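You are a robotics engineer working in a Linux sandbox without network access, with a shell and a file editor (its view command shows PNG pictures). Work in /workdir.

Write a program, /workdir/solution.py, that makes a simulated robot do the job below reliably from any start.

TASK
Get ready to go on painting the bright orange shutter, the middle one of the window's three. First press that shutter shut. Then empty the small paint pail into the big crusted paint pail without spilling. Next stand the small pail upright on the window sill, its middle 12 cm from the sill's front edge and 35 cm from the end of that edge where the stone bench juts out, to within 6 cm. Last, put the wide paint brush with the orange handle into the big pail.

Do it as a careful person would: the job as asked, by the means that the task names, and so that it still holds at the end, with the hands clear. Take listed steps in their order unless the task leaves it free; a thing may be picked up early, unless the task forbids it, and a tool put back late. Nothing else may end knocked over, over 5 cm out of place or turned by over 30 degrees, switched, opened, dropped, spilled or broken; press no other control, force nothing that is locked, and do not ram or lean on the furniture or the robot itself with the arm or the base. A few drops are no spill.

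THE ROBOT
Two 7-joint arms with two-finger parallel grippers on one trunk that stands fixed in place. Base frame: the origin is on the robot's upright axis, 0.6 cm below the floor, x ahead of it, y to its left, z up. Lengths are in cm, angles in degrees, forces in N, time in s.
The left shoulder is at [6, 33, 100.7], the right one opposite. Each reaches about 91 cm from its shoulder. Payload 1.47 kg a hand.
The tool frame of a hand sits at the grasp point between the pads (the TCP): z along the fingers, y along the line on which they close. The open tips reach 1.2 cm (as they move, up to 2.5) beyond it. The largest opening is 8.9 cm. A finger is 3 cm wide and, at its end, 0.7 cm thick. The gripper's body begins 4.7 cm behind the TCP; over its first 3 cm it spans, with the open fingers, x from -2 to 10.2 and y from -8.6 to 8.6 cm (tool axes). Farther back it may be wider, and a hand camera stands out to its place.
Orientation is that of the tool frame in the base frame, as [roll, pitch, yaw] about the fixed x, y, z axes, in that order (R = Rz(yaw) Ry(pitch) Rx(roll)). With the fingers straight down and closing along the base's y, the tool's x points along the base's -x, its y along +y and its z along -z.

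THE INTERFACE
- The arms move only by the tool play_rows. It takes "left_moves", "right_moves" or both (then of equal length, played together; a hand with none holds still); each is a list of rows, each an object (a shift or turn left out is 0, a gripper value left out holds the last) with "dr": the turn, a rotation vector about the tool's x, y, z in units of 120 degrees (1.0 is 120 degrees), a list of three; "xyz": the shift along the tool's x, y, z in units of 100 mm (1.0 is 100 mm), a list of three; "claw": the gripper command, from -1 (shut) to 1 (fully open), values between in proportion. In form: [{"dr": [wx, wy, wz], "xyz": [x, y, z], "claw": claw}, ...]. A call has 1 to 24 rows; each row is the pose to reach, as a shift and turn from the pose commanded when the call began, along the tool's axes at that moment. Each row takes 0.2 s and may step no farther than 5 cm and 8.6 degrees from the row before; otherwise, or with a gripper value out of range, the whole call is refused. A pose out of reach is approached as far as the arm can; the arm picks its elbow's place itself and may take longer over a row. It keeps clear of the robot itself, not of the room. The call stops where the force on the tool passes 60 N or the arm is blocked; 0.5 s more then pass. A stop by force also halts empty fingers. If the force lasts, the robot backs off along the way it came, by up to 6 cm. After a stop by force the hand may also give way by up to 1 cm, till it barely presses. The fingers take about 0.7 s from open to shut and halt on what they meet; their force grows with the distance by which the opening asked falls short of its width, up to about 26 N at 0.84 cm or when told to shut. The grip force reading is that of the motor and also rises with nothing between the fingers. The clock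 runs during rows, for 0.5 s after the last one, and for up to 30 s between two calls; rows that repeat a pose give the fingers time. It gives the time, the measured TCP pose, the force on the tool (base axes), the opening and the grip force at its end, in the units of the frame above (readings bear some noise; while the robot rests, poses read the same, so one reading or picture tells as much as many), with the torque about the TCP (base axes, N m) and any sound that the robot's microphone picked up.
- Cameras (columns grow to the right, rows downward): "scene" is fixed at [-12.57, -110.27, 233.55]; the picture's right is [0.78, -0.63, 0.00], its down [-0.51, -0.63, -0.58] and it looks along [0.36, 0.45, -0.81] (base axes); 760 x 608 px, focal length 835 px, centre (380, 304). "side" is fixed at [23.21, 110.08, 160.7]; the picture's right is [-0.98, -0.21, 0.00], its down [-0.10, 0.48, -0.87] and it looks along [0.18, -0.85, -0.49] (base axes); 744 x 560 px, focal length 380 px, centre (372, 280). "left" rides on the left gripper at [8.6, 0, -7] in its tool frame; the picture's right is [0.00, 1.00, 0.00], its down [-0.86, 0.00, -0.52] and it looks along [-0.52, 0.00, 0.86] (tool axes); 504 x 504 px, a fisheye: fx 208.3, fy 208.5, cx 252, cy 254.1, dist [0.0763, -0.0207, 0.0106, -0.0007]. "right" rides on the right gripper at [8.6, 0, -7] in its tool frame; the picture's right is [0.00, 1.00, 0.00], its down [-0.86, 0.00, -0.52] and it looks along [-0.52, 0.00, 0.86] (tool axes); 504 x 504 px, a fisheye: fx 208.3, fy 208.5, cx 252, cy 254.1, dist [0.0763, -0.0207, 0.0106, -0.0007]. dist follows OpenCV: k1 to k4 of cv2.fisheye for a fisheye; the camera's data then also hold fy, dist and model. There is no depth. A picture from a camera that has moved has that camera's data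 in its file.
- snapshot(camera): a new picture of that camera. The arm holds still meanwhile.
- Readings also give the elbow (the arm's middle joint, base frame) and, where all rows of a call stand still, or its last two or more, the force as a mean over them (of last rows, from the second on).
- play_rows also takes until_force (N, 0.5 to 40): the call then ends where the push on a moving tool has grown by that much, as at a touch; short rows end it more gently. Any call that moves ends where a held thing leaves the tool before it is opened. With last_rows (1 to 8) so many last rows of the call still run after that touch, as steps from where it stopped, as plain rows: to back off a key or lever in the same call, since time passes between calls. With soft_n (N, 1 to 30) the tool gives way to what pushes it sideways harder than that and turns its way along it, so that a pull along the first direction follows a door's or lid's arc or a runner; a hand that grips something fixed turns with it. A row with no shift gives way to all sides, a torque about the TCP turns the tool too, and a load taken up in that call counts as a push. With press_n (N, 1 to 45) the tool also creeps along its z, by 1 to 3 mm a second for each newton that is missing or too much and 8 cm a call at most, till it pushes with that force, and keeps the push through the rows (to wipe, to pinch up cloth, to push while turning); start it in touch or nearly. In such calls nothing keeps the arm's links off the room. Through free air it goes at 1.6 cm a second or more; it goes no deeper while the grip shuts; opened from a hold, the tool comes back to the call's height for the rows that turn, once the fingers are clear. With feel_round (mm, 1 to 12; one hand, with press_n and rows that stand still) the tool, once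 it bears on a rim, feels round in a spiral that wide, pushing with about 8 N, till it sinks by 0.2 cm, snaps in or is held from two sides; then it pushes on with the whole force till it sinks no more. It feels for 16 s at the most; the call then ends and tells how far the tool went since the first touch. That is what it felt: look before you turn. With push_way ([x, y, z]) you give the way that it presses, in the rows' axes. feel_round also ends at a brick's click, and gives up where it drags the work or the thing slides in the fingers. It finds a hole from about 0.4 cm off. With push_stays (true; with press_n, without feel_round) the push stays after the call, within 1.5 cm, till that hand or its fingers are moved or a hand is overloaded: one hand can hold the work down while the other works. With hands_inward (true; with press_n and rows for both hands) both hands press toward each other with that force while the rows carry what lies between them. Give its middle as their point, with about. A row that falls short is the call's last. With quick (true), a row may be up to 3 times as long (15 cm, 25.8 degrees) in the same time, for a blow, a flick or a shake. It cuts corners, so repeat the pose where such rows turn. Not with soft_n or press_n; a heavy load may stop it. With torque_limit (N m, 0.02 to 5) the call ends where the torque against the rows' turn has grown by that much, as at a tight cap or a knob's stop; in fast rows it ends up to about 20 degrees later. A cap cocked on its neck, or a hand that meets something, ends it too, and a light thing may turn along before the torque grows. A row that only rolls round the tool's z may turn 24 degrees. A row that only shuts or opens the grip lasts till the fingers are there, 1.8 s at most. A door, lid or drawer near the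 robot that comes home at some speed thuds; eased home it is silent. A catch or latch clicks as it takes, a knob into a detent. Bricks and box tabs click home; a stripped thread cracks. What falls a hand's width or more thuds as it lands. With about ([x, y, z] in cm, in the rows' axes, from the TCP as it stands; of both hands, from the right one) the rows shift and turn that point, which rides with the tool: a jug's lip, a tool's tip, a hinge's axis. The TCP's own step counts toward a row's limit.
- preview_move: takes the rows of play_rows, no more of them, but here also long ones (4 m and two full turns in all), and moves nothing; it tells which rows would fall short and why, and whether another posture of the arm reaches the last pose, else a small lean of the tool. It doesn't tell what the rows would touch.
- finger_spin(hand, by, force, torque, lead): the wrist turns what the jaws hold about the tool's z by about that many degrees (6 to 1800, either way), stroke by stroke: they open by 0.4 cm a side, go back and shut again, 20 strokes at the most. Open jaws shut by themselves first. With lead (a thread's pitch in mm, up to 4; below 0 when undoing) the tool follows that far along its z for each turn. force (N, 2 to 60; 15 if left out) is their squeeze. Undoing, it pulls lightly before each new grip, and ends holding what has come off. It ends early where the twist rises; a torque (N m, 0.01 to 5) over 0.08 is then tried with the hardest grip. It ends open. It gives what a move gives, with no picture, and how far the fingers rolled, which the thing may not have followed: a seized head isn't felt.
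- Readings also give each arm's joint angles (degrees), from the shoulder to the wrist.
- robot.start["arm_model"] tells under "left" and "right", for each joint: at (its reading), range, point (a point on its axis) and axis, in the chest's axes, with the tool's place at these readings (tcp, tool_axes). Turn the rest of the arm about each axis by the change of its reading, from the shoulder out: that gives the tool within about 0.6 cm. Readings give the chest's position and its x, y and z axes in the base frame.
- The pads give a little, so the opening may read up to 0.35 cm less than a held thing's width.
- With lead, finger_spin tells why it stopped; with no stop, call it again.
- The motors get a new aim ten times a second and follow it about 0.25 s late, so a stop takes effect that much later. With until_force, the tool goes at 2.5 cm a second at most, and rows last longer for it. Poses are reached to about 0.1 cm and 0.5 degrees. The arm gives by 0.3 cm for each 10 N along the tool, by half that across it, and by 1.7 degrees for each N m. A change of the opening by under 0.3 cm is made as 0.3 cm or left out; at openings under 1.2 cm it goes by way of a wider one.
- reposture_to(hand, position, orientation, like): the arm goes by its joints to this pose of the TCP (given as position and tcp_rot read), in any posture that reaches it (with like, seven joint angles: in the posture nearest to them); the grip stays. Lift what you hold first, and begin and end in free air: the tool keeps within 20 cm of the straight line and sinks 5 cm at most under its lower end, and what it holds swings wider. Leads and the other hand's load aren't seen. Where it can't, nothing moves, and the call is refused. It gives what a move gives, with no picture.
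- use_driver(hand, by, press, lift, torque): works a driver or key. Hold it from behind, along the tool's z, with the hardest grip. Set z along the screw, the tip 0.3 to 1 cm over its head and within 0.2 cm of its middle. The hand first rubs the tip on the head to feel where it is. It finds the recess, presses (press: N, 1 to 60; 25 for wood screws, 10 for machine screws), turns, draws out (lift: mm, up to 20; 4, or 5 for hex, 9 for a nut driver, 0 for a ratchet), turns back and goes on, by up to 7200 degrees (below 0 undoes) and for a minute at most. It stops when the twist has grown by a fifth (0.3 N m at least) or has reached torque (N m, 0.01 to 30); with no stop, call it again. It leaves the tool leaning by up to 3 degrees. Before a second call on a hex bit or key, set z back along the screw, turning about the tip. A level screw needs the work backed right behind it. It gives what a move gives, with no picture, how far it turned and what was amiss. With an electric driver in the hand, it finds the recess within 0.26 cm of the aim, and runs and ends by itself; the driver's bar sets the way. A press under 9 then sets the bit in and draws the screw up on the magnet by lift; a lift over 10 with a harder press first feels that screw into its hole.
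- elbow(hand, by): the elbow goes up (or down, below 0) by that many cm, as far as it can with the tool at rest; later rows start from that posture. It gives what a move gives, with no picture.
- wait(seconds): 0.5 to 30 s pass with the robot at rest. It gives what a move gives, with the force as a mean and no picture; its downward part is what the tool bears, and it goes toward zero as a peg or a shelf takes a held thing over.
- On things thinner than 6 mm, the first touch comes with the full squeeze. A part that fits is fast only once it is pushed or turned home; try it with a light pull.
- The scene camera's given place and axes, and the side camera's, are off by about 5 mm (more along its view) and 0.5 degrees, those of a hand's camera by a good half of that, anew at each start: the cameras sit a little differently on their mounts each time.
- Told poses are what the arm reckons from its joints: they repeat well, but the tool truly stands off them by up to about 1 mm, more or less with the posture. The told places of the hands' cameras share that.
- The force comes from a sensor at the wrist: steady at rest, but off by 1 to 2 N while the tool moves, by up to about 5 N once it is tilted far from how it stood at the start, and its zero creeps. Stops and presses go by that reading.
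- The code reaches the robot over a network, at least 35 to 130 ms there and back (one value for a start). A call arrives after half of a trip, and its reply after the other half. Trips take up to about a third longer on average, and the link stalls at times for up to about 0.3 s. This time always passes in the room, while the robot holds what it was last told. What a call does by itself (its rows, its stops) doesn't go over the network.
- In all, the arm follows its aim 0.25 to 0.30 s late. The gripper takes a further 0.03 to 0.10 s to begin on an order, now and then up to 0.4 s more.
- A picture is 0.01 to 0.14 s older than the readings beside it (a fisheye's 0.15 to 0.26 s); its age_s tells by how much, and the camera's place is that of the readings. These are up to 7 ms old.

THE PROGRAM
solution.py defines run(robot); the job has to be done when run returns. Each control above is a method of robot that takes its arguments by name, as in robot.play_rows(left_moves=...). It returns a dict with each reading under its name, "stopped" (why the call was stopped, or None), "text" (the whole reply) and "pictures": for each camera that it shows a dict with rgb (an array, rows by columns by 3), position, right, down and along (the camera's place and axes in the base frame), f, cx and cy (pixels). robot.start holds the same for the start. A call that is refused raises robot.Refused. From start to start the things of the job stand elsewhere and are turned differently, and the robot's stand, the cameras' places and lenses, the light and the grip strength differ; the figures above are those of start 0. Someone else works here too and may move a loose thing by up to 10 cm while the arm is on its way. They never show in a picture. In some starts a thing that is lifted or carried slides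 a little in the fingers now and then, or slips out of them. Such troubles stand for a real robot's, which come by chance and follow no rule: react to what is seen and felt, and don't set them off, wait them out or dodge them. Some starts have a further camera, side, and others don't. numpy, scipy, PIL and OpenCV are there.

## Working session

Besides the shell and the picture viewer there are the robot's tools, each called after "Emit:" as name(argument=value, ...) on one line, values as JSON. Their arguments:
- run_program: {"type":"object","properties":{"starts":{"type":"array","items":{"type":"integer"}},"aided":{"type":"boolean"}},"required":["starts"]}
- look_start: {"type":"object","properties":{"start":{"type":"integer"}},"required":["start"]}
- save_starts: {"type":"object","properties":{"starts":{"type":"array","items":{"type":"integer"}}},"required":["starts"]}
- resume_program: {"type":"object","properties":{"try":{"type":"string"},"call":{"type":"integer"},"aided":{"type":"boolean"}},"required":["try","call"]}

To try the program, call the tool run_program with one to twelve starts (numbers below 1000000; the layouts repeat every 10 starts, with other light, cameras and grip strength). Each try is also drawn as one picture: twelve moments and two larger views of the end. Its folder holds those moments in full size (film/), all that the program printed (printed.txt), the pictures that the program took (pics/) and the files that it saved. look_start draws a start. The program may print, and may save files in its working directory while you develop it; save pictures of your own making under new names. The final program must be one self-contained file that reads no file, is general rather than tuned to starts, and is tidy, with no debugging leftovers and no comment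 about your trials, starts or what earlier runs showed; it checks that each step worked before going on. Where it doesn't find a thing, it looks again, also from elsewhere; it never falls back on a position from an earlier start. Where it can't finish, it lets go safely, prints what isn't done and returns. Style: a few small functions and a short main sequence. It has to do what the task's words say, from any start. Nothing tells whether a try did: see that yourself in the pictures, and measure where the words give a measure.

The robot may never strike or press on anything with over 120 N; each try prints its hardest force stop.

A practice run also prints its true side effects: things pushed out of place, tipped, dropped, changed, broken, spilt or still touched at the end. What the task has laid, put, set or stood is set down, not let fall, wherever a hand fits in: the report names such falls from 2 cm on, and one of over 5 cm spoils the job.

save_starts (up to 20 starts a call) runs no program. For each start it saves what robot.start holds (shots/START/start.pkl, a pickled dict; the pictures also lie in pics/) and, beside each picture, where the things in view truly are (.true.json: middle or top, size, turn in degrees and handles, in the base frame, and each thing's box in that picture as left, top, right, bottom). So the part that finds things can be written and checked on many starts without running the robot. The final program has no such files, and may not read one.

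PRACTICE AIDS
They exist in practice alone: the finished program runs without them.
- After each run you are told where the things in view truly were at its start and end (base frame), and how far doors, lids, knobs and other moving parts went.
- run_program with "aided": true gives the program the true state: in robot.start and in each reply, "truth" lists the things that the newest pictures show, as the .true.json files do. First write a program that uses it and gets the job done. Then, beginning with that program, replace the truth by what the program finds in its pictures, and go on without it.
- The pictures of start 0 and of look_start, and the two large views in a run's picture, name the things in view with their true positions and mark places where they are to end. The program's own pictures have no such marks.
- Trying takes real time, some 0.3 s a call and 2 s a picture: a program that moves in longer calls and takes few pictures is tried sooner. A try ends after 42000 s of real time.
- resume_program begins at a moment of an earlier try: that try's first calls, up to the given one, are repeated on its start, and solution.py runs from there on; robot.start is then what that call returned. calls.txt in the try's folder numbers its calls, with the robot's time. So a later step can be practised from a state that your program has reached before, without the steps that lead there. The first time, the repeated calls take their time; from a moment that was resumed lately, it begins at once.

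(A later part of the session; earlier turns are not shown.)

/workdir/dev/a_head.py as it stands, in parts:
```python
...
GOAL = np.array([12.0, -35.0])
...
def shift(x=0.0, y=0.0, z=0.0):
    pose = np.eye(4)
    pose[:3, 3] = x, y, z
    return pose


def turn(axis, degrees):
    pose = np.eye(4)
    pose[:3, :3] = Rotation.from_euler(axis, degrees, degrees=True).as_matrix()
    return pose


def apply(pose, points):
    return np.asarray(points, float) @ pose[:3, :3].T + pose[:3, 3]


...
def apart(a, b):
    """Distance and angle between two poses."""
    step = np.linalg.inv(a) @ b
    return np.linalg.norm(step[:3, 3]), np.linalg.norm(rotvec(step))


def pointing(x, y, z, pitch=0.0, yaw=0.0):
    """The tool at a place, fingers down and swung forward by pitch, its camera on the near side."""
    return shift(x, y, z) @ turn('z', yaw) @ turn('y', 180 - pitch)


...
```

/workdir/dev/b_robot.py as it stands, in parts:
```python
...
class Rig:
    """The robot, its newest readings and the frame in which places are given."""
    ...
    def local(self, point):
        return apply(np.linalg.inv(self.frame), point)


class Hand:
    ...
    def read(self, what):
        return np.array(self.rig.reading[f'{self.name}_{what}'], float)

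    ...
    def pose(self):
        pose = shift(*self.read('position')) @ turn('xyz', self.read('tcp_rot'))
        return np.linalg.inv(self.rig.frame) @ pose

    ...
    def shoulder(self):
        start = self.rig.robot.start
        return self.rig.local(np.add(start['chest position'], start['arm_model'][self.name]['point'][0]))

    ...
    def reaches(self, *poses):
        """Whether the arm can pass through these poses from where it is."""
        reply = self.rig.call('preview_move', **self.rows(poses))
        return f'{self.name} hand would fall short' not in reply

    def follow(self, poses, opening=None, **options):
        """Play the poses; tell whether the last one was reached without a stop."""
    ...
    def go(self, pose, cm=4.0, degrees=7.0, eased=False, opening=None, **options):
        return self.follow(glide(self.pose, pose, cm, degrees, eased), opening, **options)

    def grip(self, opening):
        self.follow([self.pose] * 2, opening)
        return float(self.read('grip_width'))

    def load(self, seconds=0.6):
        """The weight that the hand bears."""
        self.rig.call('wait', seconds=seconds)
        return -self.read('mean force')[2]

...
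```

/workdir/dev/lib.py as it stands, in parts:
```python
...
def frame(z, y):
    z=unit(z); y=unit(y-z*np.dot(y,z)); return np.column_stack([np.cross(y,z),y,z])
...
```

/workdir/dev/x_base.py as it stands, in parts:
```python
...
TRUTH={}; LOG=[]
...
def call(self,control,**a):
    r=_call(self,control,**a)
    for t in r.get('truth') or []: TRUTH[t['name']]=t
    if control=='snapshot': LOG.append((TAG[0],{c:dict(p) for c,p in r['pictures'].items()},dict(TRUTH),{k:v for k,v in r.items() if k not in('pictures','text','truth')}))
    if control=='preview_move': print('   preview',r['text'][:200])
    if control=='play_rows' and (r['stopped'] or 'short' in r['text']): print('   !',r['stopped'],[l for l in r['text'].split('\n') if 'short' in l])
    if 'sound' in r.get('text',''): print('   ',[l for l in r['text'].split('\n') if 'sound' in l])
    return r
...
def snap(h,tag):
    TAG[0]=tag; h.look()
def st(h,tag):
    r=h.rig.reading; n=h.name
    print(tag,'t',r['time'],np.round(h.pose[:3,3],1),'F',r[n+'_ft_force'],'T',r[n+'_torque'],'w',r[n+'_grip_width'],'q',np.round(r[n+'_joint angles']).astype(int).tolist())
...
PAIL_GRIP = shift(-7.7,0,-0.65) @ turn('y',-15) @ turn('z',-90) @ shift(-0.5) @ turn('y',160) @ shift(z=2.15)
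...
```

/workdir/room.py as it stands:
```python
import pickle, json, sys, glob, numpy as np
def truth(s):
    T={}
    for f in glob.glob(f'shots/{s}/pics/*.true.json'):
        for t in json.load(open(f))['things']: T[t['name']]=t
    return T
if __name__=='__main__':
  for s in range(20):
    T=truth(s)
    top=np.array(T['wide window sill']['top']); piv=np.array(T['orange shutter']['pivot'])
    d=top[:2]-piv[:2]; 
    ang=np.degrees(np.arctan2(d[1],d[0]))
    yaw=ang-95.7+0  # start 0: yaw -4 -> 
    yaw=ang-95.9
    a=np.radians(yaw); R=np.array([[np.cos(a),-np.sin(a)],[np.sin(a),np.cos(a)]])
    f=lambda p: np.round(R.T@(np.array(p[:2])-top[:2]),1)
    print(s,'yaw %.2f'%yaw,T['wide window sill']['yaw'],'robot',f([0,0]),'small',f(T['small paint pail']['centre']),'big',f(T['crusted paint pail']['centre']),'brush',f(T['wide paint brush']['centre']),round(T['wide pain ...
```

View /workdir/v/m.png

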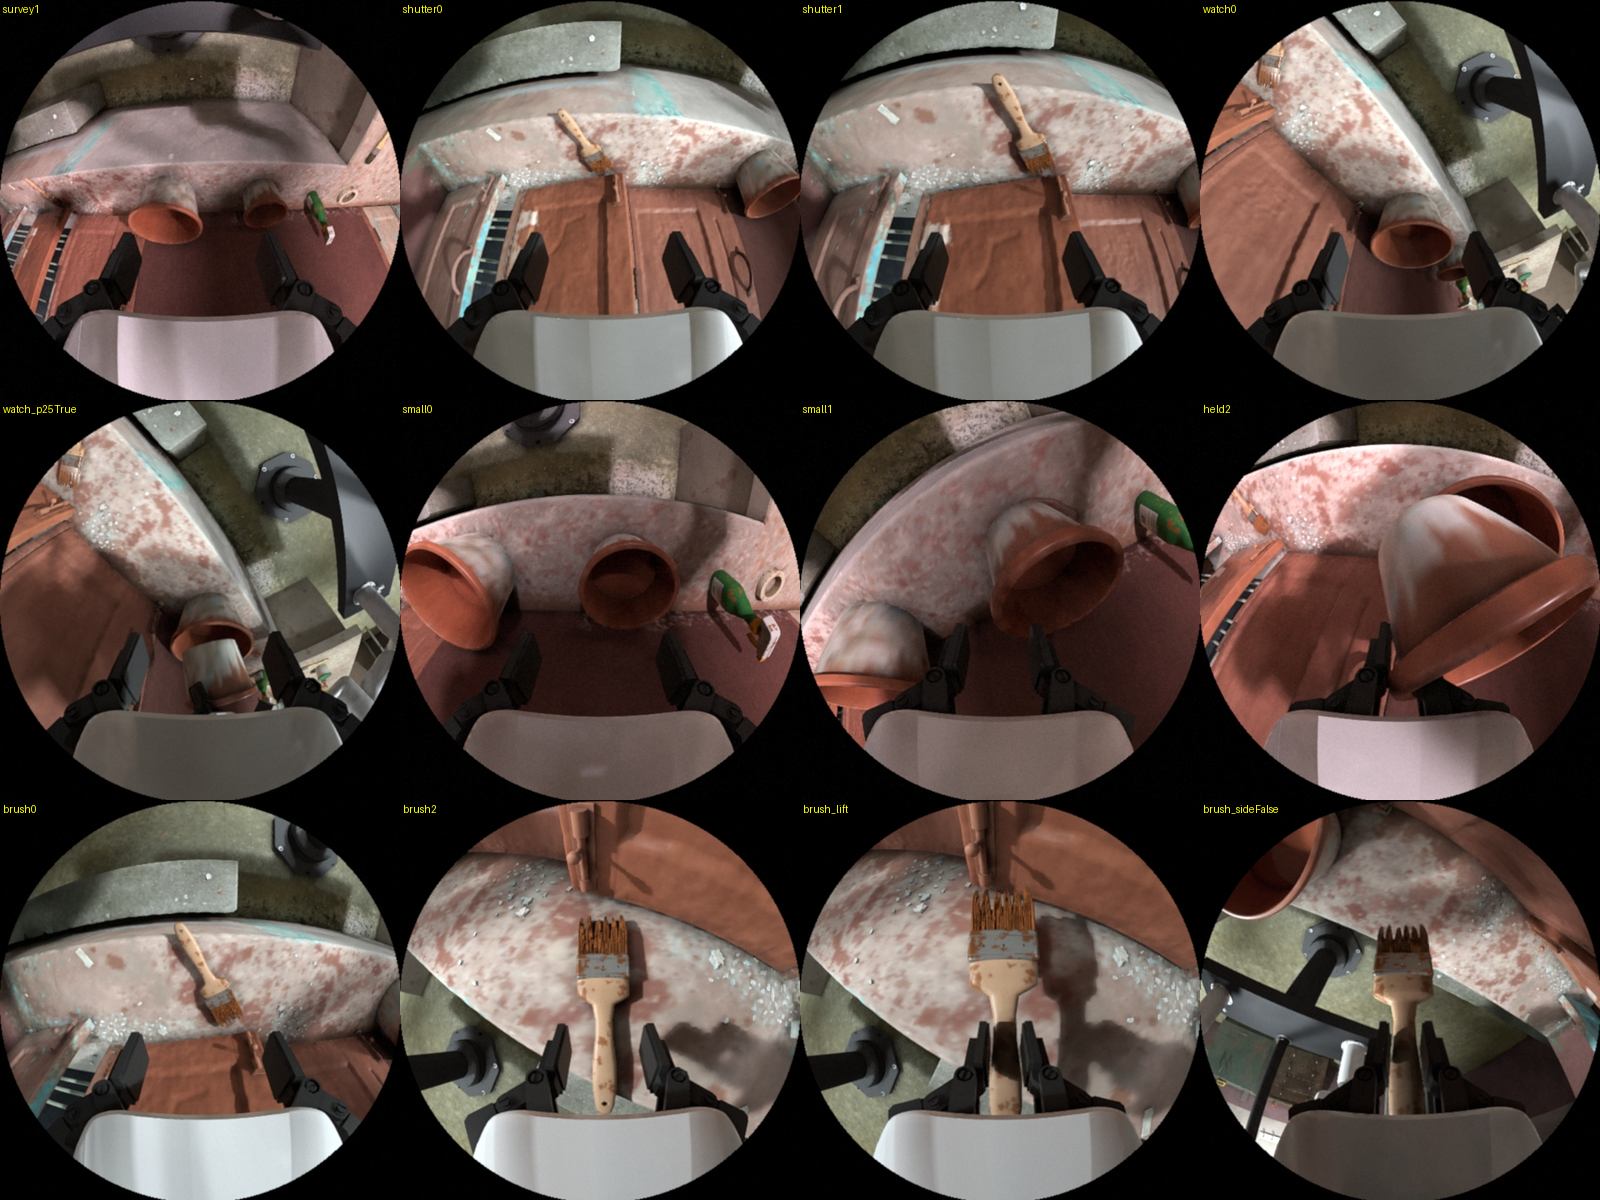

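```bash
cd /workdir; cat > dev/c_view.py <<'E'
class View:
    """A picture with its camera, placed in the working frame."""

    def __init__(self, picture, frame):
        self.picture = picture
        self.camera = np.eye(4)
        self.camera[:3] = np.column_stack([picture[key] for key in ('right', 'down', 'along', 'position')])
        self.camera = np.linalg.inv(frame) @ self.camera
        self.position = self.camera[:3, 3]
        self.colour = np.log(cv2.GaussianBlur(picture['rgb'].astype(np.float32), (0, 0), 0.7) + 12)

    def project(self, points):
        """Column and row of each point, and whether it can be seen past the gripper."""
        pic = self.picture
        x, y, z = np.moveaxis((points - self.position) @ self.camera[:3, :3], -1, 0)
        if pic.get('model') == 'fisheye':
            off_axis = np.hypot(x, y) + 1e-9
            angle = np.arctan2(off_axis, z)
            scale = angle * np.polyval([*pic['dist'][::-1], 1], angle ** 2) / off_axis
            seen = (angle < 1.08) & (y * scale < 0.62)
        else:
            scale, seen = 1 / np.maximum(z, 1e-3), z > 1
        column, row = pic['cx'] + pic['f'] * x * scale, pic['cy'] + pic.get('fy', pic['f']) * y * scale
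        rows, columns = self.colour.shape[:2]
        return column, row, seen & (column > 1) & (column < columns - 2) & (row > 1) & (row < rows - 2)

    def sample(self, points):
        """Log colours at the points, and whether each is seen."""
        column, row, seen = self.project(points)
        where = [np.float32(c).reshape(len(c), -1) for c in (column, row)]
        return cv2.remap(self.colour, *where, cv2.INTER_LINEAR).reshape(points.shape), seen


def grid(xs, ys, z=0.0):
    x, y = np.meshgrid(xs, ys, indexing='ij')
    return np.stack([x, y, np.full_like(x, z)], -1)


E
cat > dv.py <<'E'
import pickle, json, glob, numpy as np, cv2
from PIL import Image
from room import truth
for f in ('a_head','c_view'): exec(open(f'/workdir/dev/{f}.py').read())
def trueframe(s):
    T=truth(s%10); top=np.array(T['wide window sill']['top']); piv=np.array(T['orange shutter']['pivot'])
    d=top-piv; yaw=np.degrees(np.arctan2(d[1],d[0]))-96.1
    return shift(*top)@turn('z',yaw)@shift(-13.5,32),yaw
def log(run):
    return pickle.load(open(f'/workdir/runs/{run}/log.pkl','rb'))
def rgb(c,seen=None,gain=1):
    im=np.clip((np.exp(c)-12)*gain,0,255).astype(np.uint8)
    return im if seen is None else im*seen[...,None]
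E
cat > t2.py <<'E'
from dv import *
L,s=log('004_start1'); F,yaw=trueframe(1); out=[]
for tag,p,T,r in L:
    if tag in('brush0','brush1','brush2'):
        b=T['wide paint brush']; B=shift(*b['centre'][:2],F[2,3])@turn('z',b['yaw'])
        v=View(p['right'],B); c,seen=v.sample(grid(np.arange(-12,17,.025),np.arange(-5,5,.025),1.0))
        im=rgb(c,seen).transpose(1,0,2).copy()
        for x in range(-12,17): cv2.line(im,((x+12)*40,0),((x+12)*40,20 if x%5 else 50),(0,255,0))
        for y in range(-5,5): cv2.line(im,(0,(y+5)*40),(20,(y+5)*40),(0,255,0))
        out.append(im)
Image.fromarray(np.vstack(out)).save('v/m.png')
E
python3 t2.py
```

```text
(no output)
```

View /workdir/v/m.png

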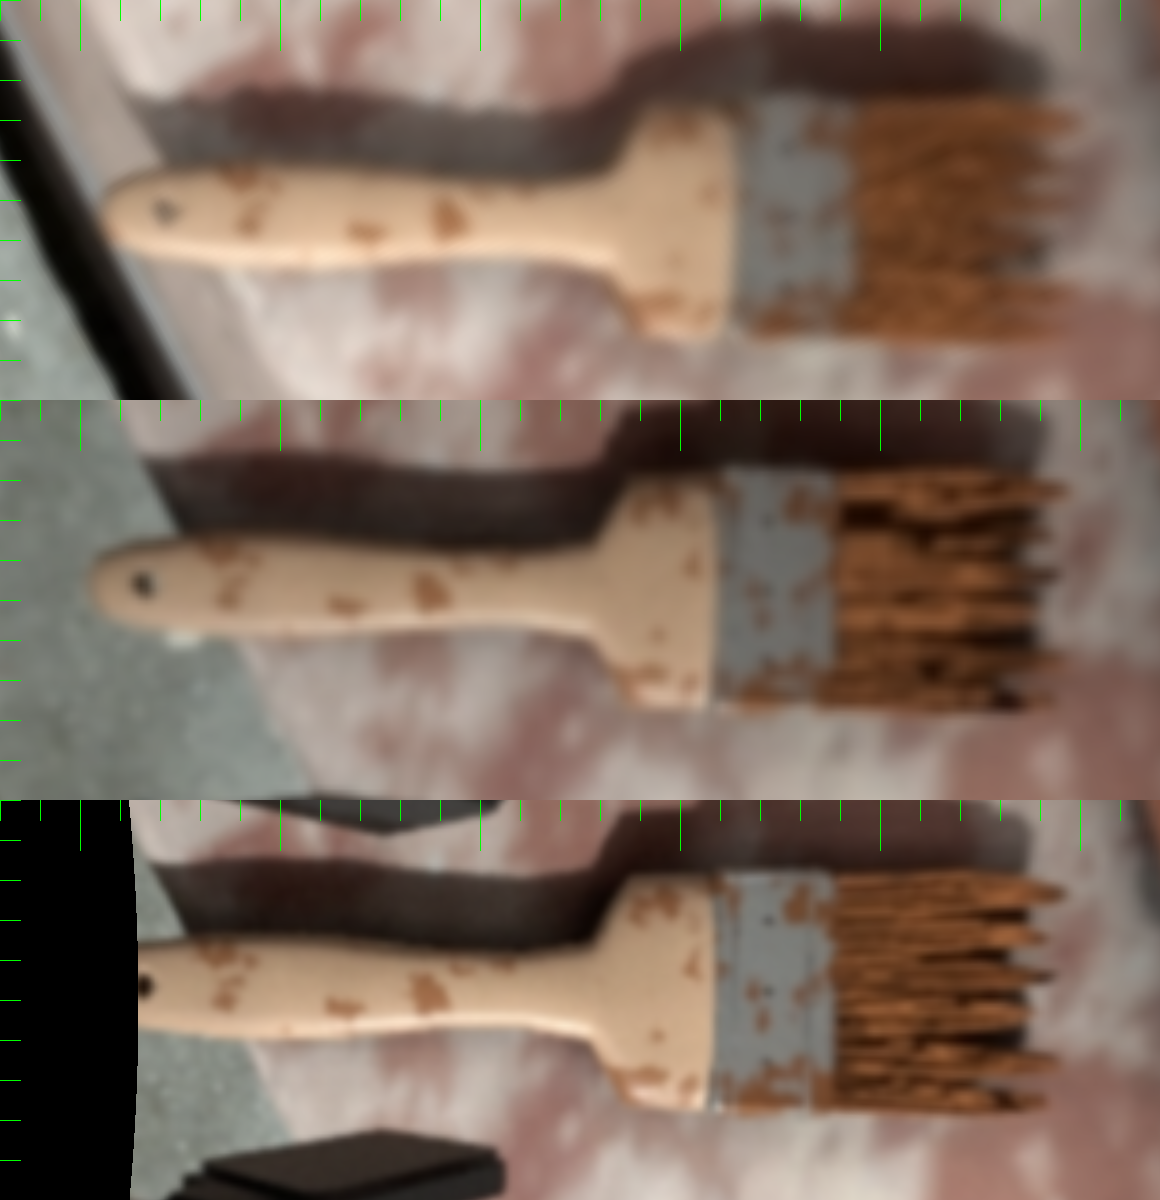

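```bash
cd /workdir; sed -i "s|^PAIL_GRIP.*|PAIL_GRIP = shift(-7.7,0,-0.65) @ turn('y',-15) @ turn('z',-90) @ shift(-0.5) @ turn('y',160) @ shift(z=2.15)|" dev/x_base.py
cat > dev/x_full.py <<'E'
def main(robot):
    rig=Rig(robot); L,R=rig.left,rig.right
    homeL=L.pose
    x,y,z=homeL[:3,3]
    L.go(pointing(x-2,y-15,z-3,15)); snap(L,'survey1')
    L.go(pointing(x-2,y+15,z-3,15)); snap(L,'survey2')
    R.go(shift(-6)@R.pose); snap(R,'survey3')
    for t in robot.start['truth']: TRUTH.setdefault(t['name'],t)
    top=np.array(TRUTH['wide window sill']['top']); piv=np.array(TRUTH['orange shutter']['pivot'])
    d=top-piv; yaw=np.degrees(np.arctan2(d[1],d[0]))-96.1
    rig.frame=shift(*top)@turn('z',yaw)@shift(-13.5,32)
    where=lambda n: rig.local(TRUTH[n]['centre'])
    def need(ok,h,tag):
        if not ok: st(h,'SHORT '+tag)
    need(R.go(pointing(-8,R.shoulder[1]-25,36,25)),R,'sh0'); snap(R,'shutter0')
    hy=rig.local(piv)[1]
    need(R.go(pointing(2,hy+20,26,25)),R,'sh1'); snap(R,'shutter1')
    need(R.go(pointing(12,hy+22,30,45),opening=0),R,'pre')
    R.go(pointing(29,hy+22,30,45),cm=1,until_force=15); st(R,'pressed')
    R.go(pointing(16,hy+22,30,45))
    need(R.go(pointing(2,hy+20,26,25),opening=9),R,'sh2'); snap(R,'shutter2'); print('shutter',TRUTH['orange shutter']['now'])
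    b=where('crusted paint pail')
    need(R.go(pointing(b[0]-16,b[1]-26,36,0,55)),R,'watch'); snap(R,'watch0')
    s=where('small paint pail')
    need(L.go(pointing(s[0]-5,s[1]-5,28,5)),L,'small0'); snap(L,'small0')
    for i in range(3):
        s=where('small paint pail')
        G=shift(s[0],s[1],12.55)@turn('z',65)@PAIL_GRIP
        need(L.go(G@shift(z=-9),opening=4.6),L,'above'); snap(L,'small1')
        if np.linalg.norm(where('small paint pail')-s)<0.5: break
        print('MOVED small',where('small paint pail')-s)
    zero=L.load()
    need(L.go(G,cm=1,until_force=6),L,'at')
    L.grip(0); st(L,'gripped')
    def pail(tag,show=False):
        snap(R,'watch_'+tag); t=TRUTH['small paint pail']
        est=apply(L.pose@np.linalg.inv(PAIL_GRIP),[0,0,-6.25]); tl=np.degrees(np.arccos((L.pose@np.linalg.inv(PAIL_GRIP))[2,2]))
        off=where('small paint pail')-est
        if show or np.linalg.norm(off)>1 or abs(tl-t['tilt'])>4: st(L,f"{tag} off {np.round(off,1)} tilt {t['tilt']} vs {tl:.0f}")
    L.go(shift(z=3)@G,cm=1,eased=True); print('weight',round(L.load()-zero,1)); snap(L,'held0'); pail('lift')
    L.go(shift(z=19)@G,cm=2.5,eased=True); pail('high')
    def pour(t):
        b=where('crusted paint pail')
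        ahead=np.interp(t,[0,25,50,90],[14,4,1,0]); side=np.interp(t,[25,50,90],[4,3,2])
        h=16.05+max(3,12.55*np.cos(np.radians(t))-1.2*np.sin(np.radians(t))+2.5)
        return shift(b[0],b[1],h)@turn('z',90)@shift(ahead,side)@turn('y',t)@shift(-7.7)@PAIL_GRIP
    L.reaches(*[pour(t) for t in (0,25,50,75,100,120)])
    b0=where('crusted paint pail')
    need(L.go(pour(0),cm=2,degrees=4,eased=True),L,'over'); pail('over'); snap(L,'held1')
    if np.linalg.norm(b0-where('crusted paint pail'))>1: print('MOVED big',where('crusted paint pail')-b0); L.go(pour(0),cm=1.5,eased=True); b0=where('crusted paint pail')
    need(L.follow([pour(t) for t in np.linspace(0,25,13)[1:]]),L,'p25'); pail('p25'); snap(L,'held2')
    if np.linalg.norm(b0-where('crusted paint pail'))>1: print('MOVED big2',where('crusted paint pail')-b0); L.go(pour(25),cm=1.5,eased=True)
    w=[]
    for a,c in ((25,40),(40,50),(50,60),(60,90),(90,120)):
        need(L.follow([pour(t) for t in np.arange(a+1.25,c+.1,1.25)]+[pour(c)]),L,f'p{c}'); w.append(float(round(L.load()-zero,1)))
    L.load(3); pail('end',True)
    need(L.follow([pour(t) for t in range(115,-1,-5)]),L,'back'); print(w,'empty',round(L.load()-zero,1))
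    G=shift(*GOAL,12.55)@turn('z',65)@PAIL_GRIP
    L.go(shift(z=19)@G); L.go(shift(z=2)@G); pail('low'); snap(L,'held3')
    L.go(shift(z=-1.5)@G,cm=0.4,until_force=3); pail('down')
    L.grip(4.6); L.go(L.pose@shift(z=-9)); 
    L.go(pointing(GOAL[0]-5,GOAL[1]-5,28,5),opening=9); snap(L,'small2'); print('final',np.round(where('small paint pail'),1),TRUTH['small paint pail']['tilt'])
    b=where('crusted paint pail')
    need(L.go(pointing(b[0]-12,b[1]+28,38,0,-30)),L,'lwatch'); snap(L,'lwatch0')
    snap(R,'watch1')
    p=where('wide paint brush')
    need(R.go(pointing(p[0]-4,p[1],24,20)),R,'brush0'); snap(R,'brush0')
    s0=R.pose; need(R.follow([s0@turn('z',-a) for a in np.linspace(0,180,10)[1:]]),R,'flip')
    def brush():
        p=where('wide paint brush'); return shift(p[0],p[1],0)@turn('z',TRUTH['wide paint brush']['yaw']-yaw)
    def GRIP(tilt):
        a=np.radians(tilt); return shift(0.2,0,0.2)@turn('y',180-tilt)@turn('z',180)@shift(1.5,0,-2.35)
    for i in range(3):
        B=brush()
        for tilt in (65,50,35,20):
            if R.reaches(shift(z=8)@B@GRIP(tilt),B@GRIP(tilt)): break
        need(R.go(shift(z=8)@B@GRIP(tilt),opening=5.5),R,'babove'); snap(R,'brush2')
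        if apart(B,brush())[0]<0.5: break
        print('MOVED brush',np.round(brush()[:2,3]-B[:2,3],1),apart(B,brush()))
    zero=R.load()
    R.go(shift(z=2)@B@GRIP(tilt),until_force=5)
    ok=R.go(shift(z=-1.5)@B@GRIP(tilt),cm=0.3,until_force=3); print('tilt',tilt,'touch',ok,np.round((R.pose-B@GRIP(tilt))[:3,3],2))
    R.go(shift(z=0.15)@R.pose); R.grip(0); st(R,'gripped'); snap(R,'brush3')
    held=np.linalg.inv(B)@R.pose
    def bst(tag,show=False):
        snap(R,'brush_'+tag); t=TRUTH['wide paint brush']; E=R.pose@np.linalg.inv(held)
        off=where('wide paint brush')-apply(E,[0,0,0.85]); tl=np.degrees(np.arccos(E[2,2]))
        if show or np.linalg.norm(off)>0.5 or abs(tl-t['tilt'])>3: st(R,f"{tag} off {np.round(off,1)} tilt {t['tilt']} vs {tl:.0f}")
    R.go(shift(z=4)@R.pose,cm=1.5); print('weight',round(R.load()-zero,1)); bst('lift')
    b=where('crusted paint pail'); v=b-R.shoulder; az=np.degrees(np.arctan2(v[1],v[0]))
    def lean(th,up):
        b=where('crusted paint pail')
        return shift(b[0],b[1],16.05+up)@turn('z',az)@shift(-11.3)@turn('y',th)@shift(4.0)@held
    side=shift(0,-25,0)@lean(0,5)
    R.reaches(side,lean(0,5),lean(30,4),lean(58,3),lean(58,0))
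    need(R.go(side),R,'side'); bst('side'); need(R.go(lean(0,5)),R,'top'); bst('top'); snap(L,'lwatch1')
    if np.linalg.norm(b-where('crusted paint pail'))>1: print('MOVED big3'); R.go(lean(0,5))
    need(R.follow([lean(t,5-t/29) for t in np.linspace(0,58,13)[1:]]),R,'in'); bst('in')
    ok=R.go(lean(58,-0.5),cm=0.4,until_force=2.5); bst(f'down {ok} {np.round((R.pose-lean(58,0))[2,3],1)}',True)
    c0=where('wide paint brush')
    if apart(R.pose,lean(58,0))[0]<4:
        R.grip(4.5); R.go(R.pose@shift(2,0,-7),cm=1.5); snap(R,'brush4'); snap(L,'lwatch2'); print('settled',np.round(where('wide paint brush')-c0,1),TRUTH['wide paint brush']['tilt'],TRUTH.get('bristles',{}).get('now'))
        R.go(shift(-8,-8,8)@R.pose,opening=9); snap(R,'brush5')
E
sed -i "s|if control=='preview_move': print|if control=='preview_move' and 'short' in r['text']: print|; s|(r\['stopped'\] or 'short' in r\['text'\])|((r['stopped'] and 'as was asked' not in r['stopped']) or 'short' in r['text'])|" dev/x_base.py
cat dev/a_head.py dev/b_robot.py dev/x_base.py dev/x_full.py > solution.py
```

```text
(no output)
```

Emit:
run_program(starts=[1,3,4], aided=true)

```text
start 1: the program ran to its end; ended at 148 s after 97 calls; force stops 0; side effects: none; picture: runs/006_start1/film.png
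truly, at the start (base frame, cm): orange shutter middle [82.2, -65.8, 130.2], turned to 13.0 degrees (shut 0.0, open 100.0); small paint pail middle [66.7, 41.8, 79.3], turned 65.0 degrees; crusted paint pail middle [68.9, 6.2, 81.0], turned -79.0 degrees; wide window sill top [65.8, 46.8, 73.0], turned -88.0 degrees; wide paint brush middle [63.6, -61.3, 73.8], turned 30.0 degrees
truly, at the end (base frame, cm): orange shutter middle [86.4, -65.5, 130.2], turned to -0.0 degrees (shut 0.0, open 100.0); small paint pail middle [64.7, 43.8, 79.3], turned 59.0 degrees; crusted paint pail middle [68.9, 6.2, 81.0], turned -79.0 degrees; wide window sill top [65.8, 46.8, 73.0], turned -88.0 degrees; wide paint brush middle [66.3, 4.5, 82.4], turned 39.0 degrees; dull red shutter foot bolt middle [81.2, -7.9, 78.8], slid to 2.5 (shut 2.5, open 0.0); bristles middle [73.8, 10.6, 75.2], turned to -1.7 degrees (shut 0.0, open 28.0); dull red shutter middle [84.6, -23.3, 130.1], turned to 0.0 degrees (shut 0.0, open 100.0)
truly, parts that move: orange shutter turns from 0 (shut) to 100 (open) degrees: 13 at the start, -0 to 13 on the way, -0 at the end; orange shutter foot bolt slides from 25 (shut) to 0 (open) mm: 0 at the start, 0 to 0 on the way, 0 at the end; bristles turns from 0 (shut) to 28 (open) degrees: 0.2 at the start, -5.2 to 0.3 on the way, -1.7 at the end; brown shutter foot bolt slides from 25 (shut) to 0 (open) mm: 0 at the start, 0 to 0 on the way, 0 at the end; dull red shutter turns from 0 (shut) to 100 (open) degrees: 0 at the start, 0 to 0 on the way, 0 at the end; dull red shutter foot bolt slides from 25 (shut) to 0 (open) mm: 25 at the start, 25 to 25 on the way, 25 at the end; water spray bottle trigger turns from 0 (shut) to 20 (open) degrees: -0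 at the start, -0 to -0 on the way, -0 at the end
pressed t 20.5 [  25.8 -141.4   30.1] F [-1.9, 1.2, 0.8] T [-0.14, 0.03, -0.09] w 0.0 q [-28, 49, 7, 53, 22, 39, 140]
shutter -0.0
gripped t 40.0 [ 11.4 -43.7   9.9] F [-2.2, 0.3, -0.4] T [-0.35, 0.09, 0.07] w 1.29 q [110, -87, -87, 118, -107, 79, -156]
weight 7.5
end off [ 0.3 -0.4  0.4] tilt 121 vs 120 t 86.7 [ 13.  -67.5  33.2] F [0.0, -2.7, 0.5] T [0.18, 0.14, 0.16] w 1.32 q [124, -116, -80, 114, -38, 14, -153]
[6.3, 6.0, 4.2, -1.0, -0.9] empty 1.6
final [ 12.3 -34.9   6.3] 0
tilt 65 touch False [ 0.03 -0.   -0.15]
gripped t 127.3 [   5.4 -140.5    2.5] F [0.5, 0.5, 0.7] T [-0.16, 0.1, -0.14] w 2.44 q [-81, 64, 49, 100, 48, 30, -130]
weight 1.0
down True -0.5 off [ 0.3  0.  -0. ] tilt 56 vs 58 t 143.1 [  8.1 -76.5  14.6] F [0.6, -0.3, 0.0] T [0.07, 0.04, -0.02] w 2.44 q [52, 41, -29, 80, 23, 57, -13]
settled [ 4.3  2.5 -3.2] 37 -1.7

start 3: the program ran to its end; ended at 119 s after 94 calls; force stops 0; side effects: none; picture: runs/006_start3/film.png
truly, at the start (base frame, cm): orange shutter middle [59.4, -81.9, 128.5], turned to 13.0 degrees (shut 0.0, open 100.0); small paint pail middle [58.7, 20.3, 77.6], turned 155.0 degrees; crusted paint pail middle [50.7, -15.4, 79.3], turned -12.0 degrees; wide window sill top [55.3, 31.8, 71.3], turned -94.0 degrees; wide paint brush middle [41.5, -75.4, 72.1], turned 24.0 degrees; dull red shutter middle [66.3, -39.9, 128.4], turned to 0.0 degrees (shut 0.0, open 100.0)
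truly, at the end (base frame, cm): orange shutter middle [59.4, -81.9, 128.5], turned to 13.0 degrees (shut 0.0, open 100.0); small paint pail middle [54.0, 28.7, 77.6], turned 153.0 degrees; crusted paint pail middle [50.7, -15.4, 79.3], turned -12.0 degrees; wide window sill top [55.3, 31.8, 71.3], turned -94.0 degrees; wide paint brush middle [41.5, -75.4, 72.1], turned 24.0 degrees
truly, parts that move: orange shutter turns from 0 (shut) to 100 (open) degrees: 13 at the start, 13 to 13 on the way, 13 at the end; dull red shutter turns from 0 (shut) to 100 (open) degrees: 0 at the start, 0 to 0 on the way, 0 at the end; orange shutter foot bolt slides from 25 (shut) to 0 (open) mm: 0 at the start, 0 to 0 on the way, 0 at the end; bristles turns from 0 (shut) to 28 (open) degrees: 0.2 at the start, 0.2 to 0.2 on the way, 0.2 at the end; water spray bottle trigger turns from 0 (shut) to 20 (open) degrees: -0 at the start, -0 to -0 on the way, -0 at the end; dull red shutter foot bolt slides from 25 (shut) to 0 (open) mm: 25 at the start, 25 to 25 on the way, 25 at the end
short by 29.0 cm and 176.0 degrees; another posture of the arm reaches the last pose)
   preview right hand would fall short: row 1, 2 (row 1: joint 2, 7 at its end (1 is at the shoulder); short by 29.0 cm and 176.0 degrees; another posture of the arm reaches the last pose)
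   ! None ['right hand out of reach, approached as far as the arm can: row 1 (row 1: joint 2, 7 at its end (1 is at the shoulder); short by 1.2 cm and 7.0 degrees)']
SHORT babove t 103.7 [  -1.1 -120.2   30.9] F [-0.2, 0.1, 0.3] T [0.01, -0.02, 0.01] w 5.47 q [101, -116, -21, 124, -80, 152, -175]
   ! None ['right hand out of reach, approached as far as the arm can: row 1 (row 1: joint 2, 7 at its end (1 is at the shoulder); short by 1.3 cm and 7.0 degrees)']
   ! None ['right hand out of reach, approached as far as the arm can: row 1 (row 1: joint 2, 7 at its end (1 is at the shoulder); short by 0.3 cm and 1.0 degrees)']
tilt 20 touch False [-8.47 19.37 28.05]
gripped t 109.3 [  -1.2 -120.1   31.1] F [-0.5, -0.2, 0.4] T [0.05, -0.07, 0.0] w 0.0 q [101, -115, -21, 124, -79, 152, -175]
weight 0.1
lift off [ 0. -0. -4.] tilt 0 vs 0 t 111.8 [  -1.1 -120.1   35.1] F [-0.2, -0.4, 0.3] T [0.07, -0.02, 0.01] w 0.0 q [103, -108, -19, 117, -76, 153, -173]
   preview right hand would fall short: row 3, 4, 5 (row 3: joint 1 at its end (1 is at the shoulder); short by 15.0 cm and 26.0 degrees; no clear posture reaches the last pose from here)
side off [  1.2 -32.4 -21. ] tilt 0 vs 0 t 114.7 [ -1.6 -87.4  52. ] F [-0.2, -0.4, 0.5] T [0.06, -0.04, 0.02] w 0.0 q [128, -60, -32, 94, -51, 131, -133]
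top off [  1.3 -57.2 -21.2] tilt 0 vs 0 t 116.9 [ -1.6 -62.4  52.2] F [-0.1, 0.2, 0.2] T [-0.01, -0.02, 0.0] w 0.0 q [171, -37, -72, 65, -50, 118, -131]
   ! None ['right hand out of reach, approached as far as the arm can: row 1 (row 1: joint 1 at its end (1 is at the shoulder); short by 1.0 cm and 2.0 degrees)']
SHORT in t 118.1 [ -0.  -61.9  51.6] F [-0.3, -0.1, 0.6] T [0.03, -0.04, 0.01] w 0.0 q [175, -29, -90, 60, -38, 113, -139]
in off [  1.1 -57.3 -20.7] tilt 0 vs 3 t 118.1 [ -0.  -61.9  51.6] F [-0.3, -0.1, 0.6] T [0.03, -0.04, 0.01] w 0.0 q [175, -29, -90, 60, -38, 113, -139]
   ! None ['right hand out of reach, approached as far as the arm can: row 2 (row 2: joint 1 at its end (1 is at the shoulder); short by 0.5 cm and 1.0 degrees)']
down False 24.2 off [  1.4 -57.5 -20.3] tilt 0 vs 3 t 119.2 [  0.2 -61.9  51.4] F [-0.2, -0.3, 0.3] T [0.07, -0.03, 0.01] w 0.0 q [175, -30, -90, 60, -38, 113, -138]

start 4: the program crashed; ended at 121 s after 89 calls; force stops 0; side effects: brush is still touched; pail was dropped, not set down; picture: runs/006_start4/film.png
truly, at the start (base frame, cm): orange shutter middle [46.6, -55.3, 128.3], turned to 13.0 degrees (shut 0.0, open 100.0); small paint pail middle [45.3, 45.1, 77.3], turned 93.0 degrees; crusted paint pail middle [41.4, 9.2, 79.1], turned 30.0 degrees; wide window sill top [47.4, 58.4, 71.0], turned -96.0 degrees; wide paint brush middle [28.9, -48.0, 71.9], turned 22.0 degrees; dull red shutter middle [55.3, -13.7, 128.1], turned to 0.0 degrees (shut 0.0, open 100.0)
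truly, at the end (base frame, cm): orange shutter middle [50.7, -55.6, 128.3], turned to -0.0 degrees (shut 0.0, open 100.0); small paint pail middle [42.1, 46.7, 77.3], turned 88.0 degrees; crusted paint pail middle [41.4, 9.2, 79.1], turned 30.0 degrees; wide paint brush middle [31.1, -36.6, 83.2], turned 34.0 degrees; bristles middle [41.1, -29.9, 83.3], turned to 0.3 degrees (shut 0.0, open 28.0); plaster chip middle [29.6, -23.6, 71.2], turned 54.0 degrees; orange shutter foot bolt middle [49.7, -39.6, 79.3], slid to 0.0 (shut 2.5, open 0.0); plaster chip middle [39.8, -59.7, 71.2], turned 81.0 degrees; plaster chip middle [43.6, -59.9, 71.7], turned 54.0 degrees; plaster chip middle [43.5, -60.0, 71.3], turned -16.0 degrees; plaster chip middle [35.3, -63.4, 71.2], turned -56.0 degrees; plaster chip middle [41.6, -62.0, 71.2], turned -36.0 degrees; plaster chip middle [41.2, -63.6, 71.2], turned 36.0 degrees; plaster chip middle [43.0, -63.3, 71.2], turned 9.0 degrees; plaster chip middle [44.6, -63.5, 71.2], turned -6.0 degrees; plaster chip middle [43.9, -65.0, 71.2], turned 2.0 degrees
truly, parts that move: orange shutter turns from 0 (shut) to 100 (open) degrees: 13 at the start, -0 to 13 on the way, -0 at the end; dull red shutter turns from 0 (shut) to 100 (open) degrees: 0 at the start, 0 to 0 on the way, 0 at the end; brown shutter foot bolt slides from 25 (shut) to 0 (open) mm: 0 at the start, 0 to 0 on the way, 0 at the end; orange shutter foot bolt slides from 25 (shut) to 0 (open) mm: 0 at the start, 0 to 0 on the way, 0 at the end; bristles turns from 0 (shut) to 28 (open) degrees: 0.2 at the start, 0.2 to 0.3 on the way, 0.3 at the end; dull red shutter foot bolt slides from 25 (shut) to 0 (open) mm: 25 at the start, 25 to 25 on the way, 25 at the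 end; water spray bottle trigger turns from 0 (shut) to 20 (open) degrees: -0 at the start, -0 to -0 on the way, -0 at the end
 (row 3: joint 2, 7 at its end (1 is at the shoulder); short by 0.5 cm and 0.0 degrees)']
final [  9.5 -44.2   6.3] 0
   ! None ['right hand out of reach, approached as far as the arm can: row 2 (row 2: joint 2, 7 at its end (1 is at the shoulder); short by 0.2 cm and 22.0 degrees)']
SHORT flip t 99.8 [   2.6 -139.7   24.2] F [0.2, 0.0, -0.4] T [0.0, 0.0, -0.02] w 8.88 q [35, -116, -43, 164, -60, 109, -176]
tilt 65 touch False [ 0.04 -0.06 -0.26]
gripped t 115.4 [   5.5 -140.4    2.5] F [1.3, -0.1, -0.7] T [0.01, -0.05, 0.0] w 2.44 q [-3, -85, -135, 160, -60, 37, -88]
weight 1.0
   preview right hand would fall short: row 1, 2, 3, 4, 5 (row 1: the arm would meet the robot's body; short by 18.2 cm and 16.0 degrees; another posture of the arm reaches the last pose)
   ! None ["right hand out of reach, approached as far as the arm can: row 4 (row 4: the arm would meet the robot's body; short by 2.2 cm and 2.0 degrees)"]
SHORT side t 119.7 [   6.6 -129.    13.9] F [1.4, 0.1, -1.2] T [0.01, 0.07, 0.1] w 2.44 q [-23, -89, -126, 181, -64, 59, -75]
   ! None ["right hand out of reach, approached as far as the arm can: row 1 (row 1: the arm would meet the robot's body; short by 3.8 cm and 1.0 degrees)"]
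SHORT top t 120.6 [   6.6 -129.    13.9] F [1.4, 0.0, -1.5] T [0.02, 0.04, 0.06] w 2.44 q [-22, -89, -126, 181, -64, 59, -75]
Traceback (most recent call last):
  File "solution.py", line 166, in run
    try: main(robot)
         ~~~~^^^^^^^
  File "solution.py", line 274, in main
    need(R.follow([lean(t,5-t/29) for t in np.linspace(0,58,13)[1:]]),R,'in'); bst('in')
         ~~~~~~~~^^^^^^^^^^^^^^^^^^^^^^^^^^^^^^^^^^^^^^^^^^^^^^^^^^^^
  File "solution.py", line 123, in follow
    stopped = self.rig.call('play_rows', **self.rows(part, opening), **options)['stopped']
              ~~~~~~~~~~~~~^^^^^^^^^^^^^^^^^^^^^^^^^^^^^^^^^^^^^^^^^^^^^^^^^^^^
  File "solution.py", line 151, in call
    r=_call(self,control,**a)
  File "solution.py", line 78, in call
    reply = getattr(self.robot, control)(**arguments)
Refused: row 1 steps farther than a row can; nothing moved
```

```bash
cd /workdir; for s in 3 4; do echo == $s; cut -c1-210 runs/006_start$s/printed.txt | head -22; python3 - <<E
import pickle,numpy as np
L,s=pickle.load(open('/workdir/runs/006_start$s/log.pkl','rb'))
print(L[0][3].keys())
E
done
```

```text
== 3
   ! None ['right hand out of reach, approached as far as the arm can: row 3 (row 3: joint 2, 7 at its end (1 is at the shoulder); short by 1.8 cm and 0.0 degrees)']
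SHORT sh1 t 10.3 [  -3.8 -132.7   31.9] F [-0.4, -0.3, 0.5] T [0.07, -0.03, 0.03] w 8.87 q [68, -116, -33, 125, -85, 126, -176]
   ! None ['right hand out of reach, approached as far as the arm can: row 1 (row 1: joint 2, 7 at its end (1 is at the shoulder); short by 3.1 cm and 3.0 degrees)']
SHORT pre t 12.7 [  -3.2 -132.9   31.9] F [-0.4, -0.1, 0.4] T [0.03, -0.03, 0.0] w 0.0 q [68, -116, -33, 124, -86, 125, -175]
   ! None ['right hand out of reach, approached as far as the arm can: row 4 (row 4: joint 2, 7 at its end (1 is at the shoulder); short by 1.0 cm and 1.0 degrees)']
pressed t 14.7 [  -0.3 -133.4   31.8] F [-0.2, -0.4, 0.5] T [0.07, 0.01, 0.04] w 0.0 q [71, -116, -35, 122, -89, 122, -175]
   ! None ['right hand out of reach, approached as far as the arm can: row 1 (row 1: joint 2, 7 at its end (1 is at the shoulder); short by 2.5 cm and 3.0 degrees)']
   ! None ['right hand out of reach, approached as far as the arm can: row 1 (row 1: joint 2, 7 at its end (1 is at the shoulder); short by 3.5 cm and 1.0 degrees)']
SHORT sh2 t 16.9 [   0.8 -133.9   31.5] F [-0.3, -0.3, 0.3] T [0.05, -0.01, 0.03] w 8.87 q [72, -116, -36, 122, -91, 120, -176]
shutter 13.0
gripped t 32.2 [ 14.8 -49.9   9.9] F [1.5, 0.6, 0.1] T [-0.3, 0.27, -0.02] w 1.36 q [130, -68, -95, 127, -100, 70, -129]
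weight 7.7
end off [ 0.1 -0.2 -0.1] tilt 120 vs 120 t 79.6 [ 10.2 -74.2  33.2] F [-1.2, 1.6, 0.8] T [0.42, 0.14, 0.09] w 1.36 q [-34, 97, 83, 131, -41, -28, -146]
[7.8, 7.8, 6.5, 0.4, -0.5] empty 1.2
final [ 12.4 -35.2   6.3] 0
   ! None ['right hand out of reach, approached as far as the arm can: row 5 (row 5: joint 2, 7 at its end (1 is at the shoulder); short by 2.4 cm and 4.0 degrees)']
SHORT brush0 t 101.5 [  -1.1 -120.4   30.8] F [-0.1, -0.3, 0.4] T [0.06, -0.01, 0.02] w 8.87 q [100, -116, -22, 124, -80, 151, -176]
   ! None ['right hand out of reach, approached as far as the arm can: row 1 (row 1: joint 2, 7 at its end (1 is at the shoulder); short by 0.1 cm and 20.0 degrees)']
SHORT flip t 102.5 [  -1.1 -120.3   30.9] F [-0.1, -0.2, 0.1] T [0.05, -0.01, 0.01] w 8.87 q [100, -116, -22, 124, -80, 151, -175]
   preview right hand would fall short: row 1, 2 (row 1: joint 2, 7 at its end (1 is at the shoulder); short by 29.4 cm and 176.0 degrees; another posture of the arm reaches the last pose)
   preview right hand would fall short: row 1, 2 (row 1: joint 2, 7 at its end (1 is at the shoulder); short by 29.1 cm and 176.0 degrees; another posture of the arm reaches the last pose)
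   preview right hand would fall short: row 1, 2 (row 1: joint 2, 7 at its end (1 is at the shoulder); short by 29.0 cm and 176.0 degrees; another posture of the arm reaches the last pose)
dict_keys(['stopped', 'taken'])
== 4
pressed t 17.0 [  25.8 -141.3   30.2] F [-2.0, 0.0, 0.0] T [-0.02, -0.04, -0.08] w 0.0 q [51, -83, -65, 146, -88, 58, -148]
shutter -0.0
gripped t 33.2 [ 10.  -52.    9.9] F [0.3, 2.1, 0.3] T [-0.41, 0.23, -0.03] w 1.2 q [60, -92, -89, 162, -107, 75, -169]
weight 8.0
over off [ 0.1 -0.1 -1.5] tilt 4 vs 0 t 44.3 [  9.  -82.4  28.6] F [-0.5, 0.7, -8.6] T [-0.63, -0.05, -0.05] w 1.44 q [109, -32, -49, 133, -50, 78, -109]
p25 off [ 0.1 -0.6 -1.3] tilt 28 vs 25 t 47.5 [  9.1 -92.2  33.3] F [0.4, 0.1, -9.0] T [-0.32, 0.07, -0.01] w 1.44 q [114, -34, -51, 128, -44, 61, -103]
end off [ 0.1 -1.3  0.7] tilt 123 vs 120 t 77.7 [ 11.1 -76.4  33.2] F [2.2, -0.9, 1.0] T [0.36, -0.02, -0.27] w 1.44 q [73, -116, -106, 164, -38, 19, -154]
[7.7, 7.4, 5.0, -0.2, -1.2] empty 1.3
   ! None ['left hand out of reach, approached as far as the arm can: row 11 (row 11: joint 2, 7 at its end (1 is at the shoulder); short by 3.2 cm and 2.0 degrees)']
   ! None ['left hand out of reach, approached as far as the arm can: row 1 (row 1: joint 2, 7 at its end (1 is at the shoulder); short by 3.0 cm and 1.0 degrees)']
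   ! None ['left hand out of reach, approached as far as the arm can: row 3 (row 3: joint 2, 7 at its end (1 is at the shoulder); short by 0.5 cm and 0.0 degrees)']
final [  9.5 -44.2   6.3] 0
   ! None ['right hand out of reach, approached as far as the arm can: row 2 (row 2: joint 2, 7 at its end (1 is at the shoulder); short by 0.2 cm and 22.0 degrees)']
SHORT flip t 99.8 [   2.6 -139.7   24.2] F [0.2, 0.0, -0.4] T [0.0, 0.0, -0.02] w 8.88 q [35, -116, -43, 164, -60, 109, -176]
tilt 65 touch False [ 0.04 -0.06 -0.26]
gripped t 115.4 [   5.5 -140.4    2.5] F [1.3, -0.1, -0.7] T [0.01, -0.05, 0.0] w 2.44 q [-3, -85, -135, 160, -60, 37, -88]
weight 1.0
   preview right hand would fall short: row 1, 2, 3, 4, 5 (row 1: the arm would meet the robot's body; short by 18.2 cm and 16.0 degrees; another posture of the arm reaches the last pose)
   ! None ["right hand out of reach, approached as far as the arm can: row 4 (row 4: the arm would meet the robot's body; short by 2.2 cm and 2.0 degrees)"]
SHORT side t 119.7 [   6.6 -129.    13.9] F [1.4, 0.1, -1.2] T [0.01, 0.07, 0.1] w 2.44 q [-23, -89, -126, 181, -64, 59, -75]
   ! None ["right hand out of reach, approached as far as the arm can: row 1 (row 1: the arm would meet the robot's body; short by 3.8 cm and 1.0 degrees)"]
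SHORT top t 120.6 [   6.6 -129.    13.9] F [1.4, 0.0, -1.5] T [0.02, 0.04, 0.06] w 2.44 q [-22, -89, -126, 181, -64, 59, -75]
dict_keys(['stopped', 'taken'])
```

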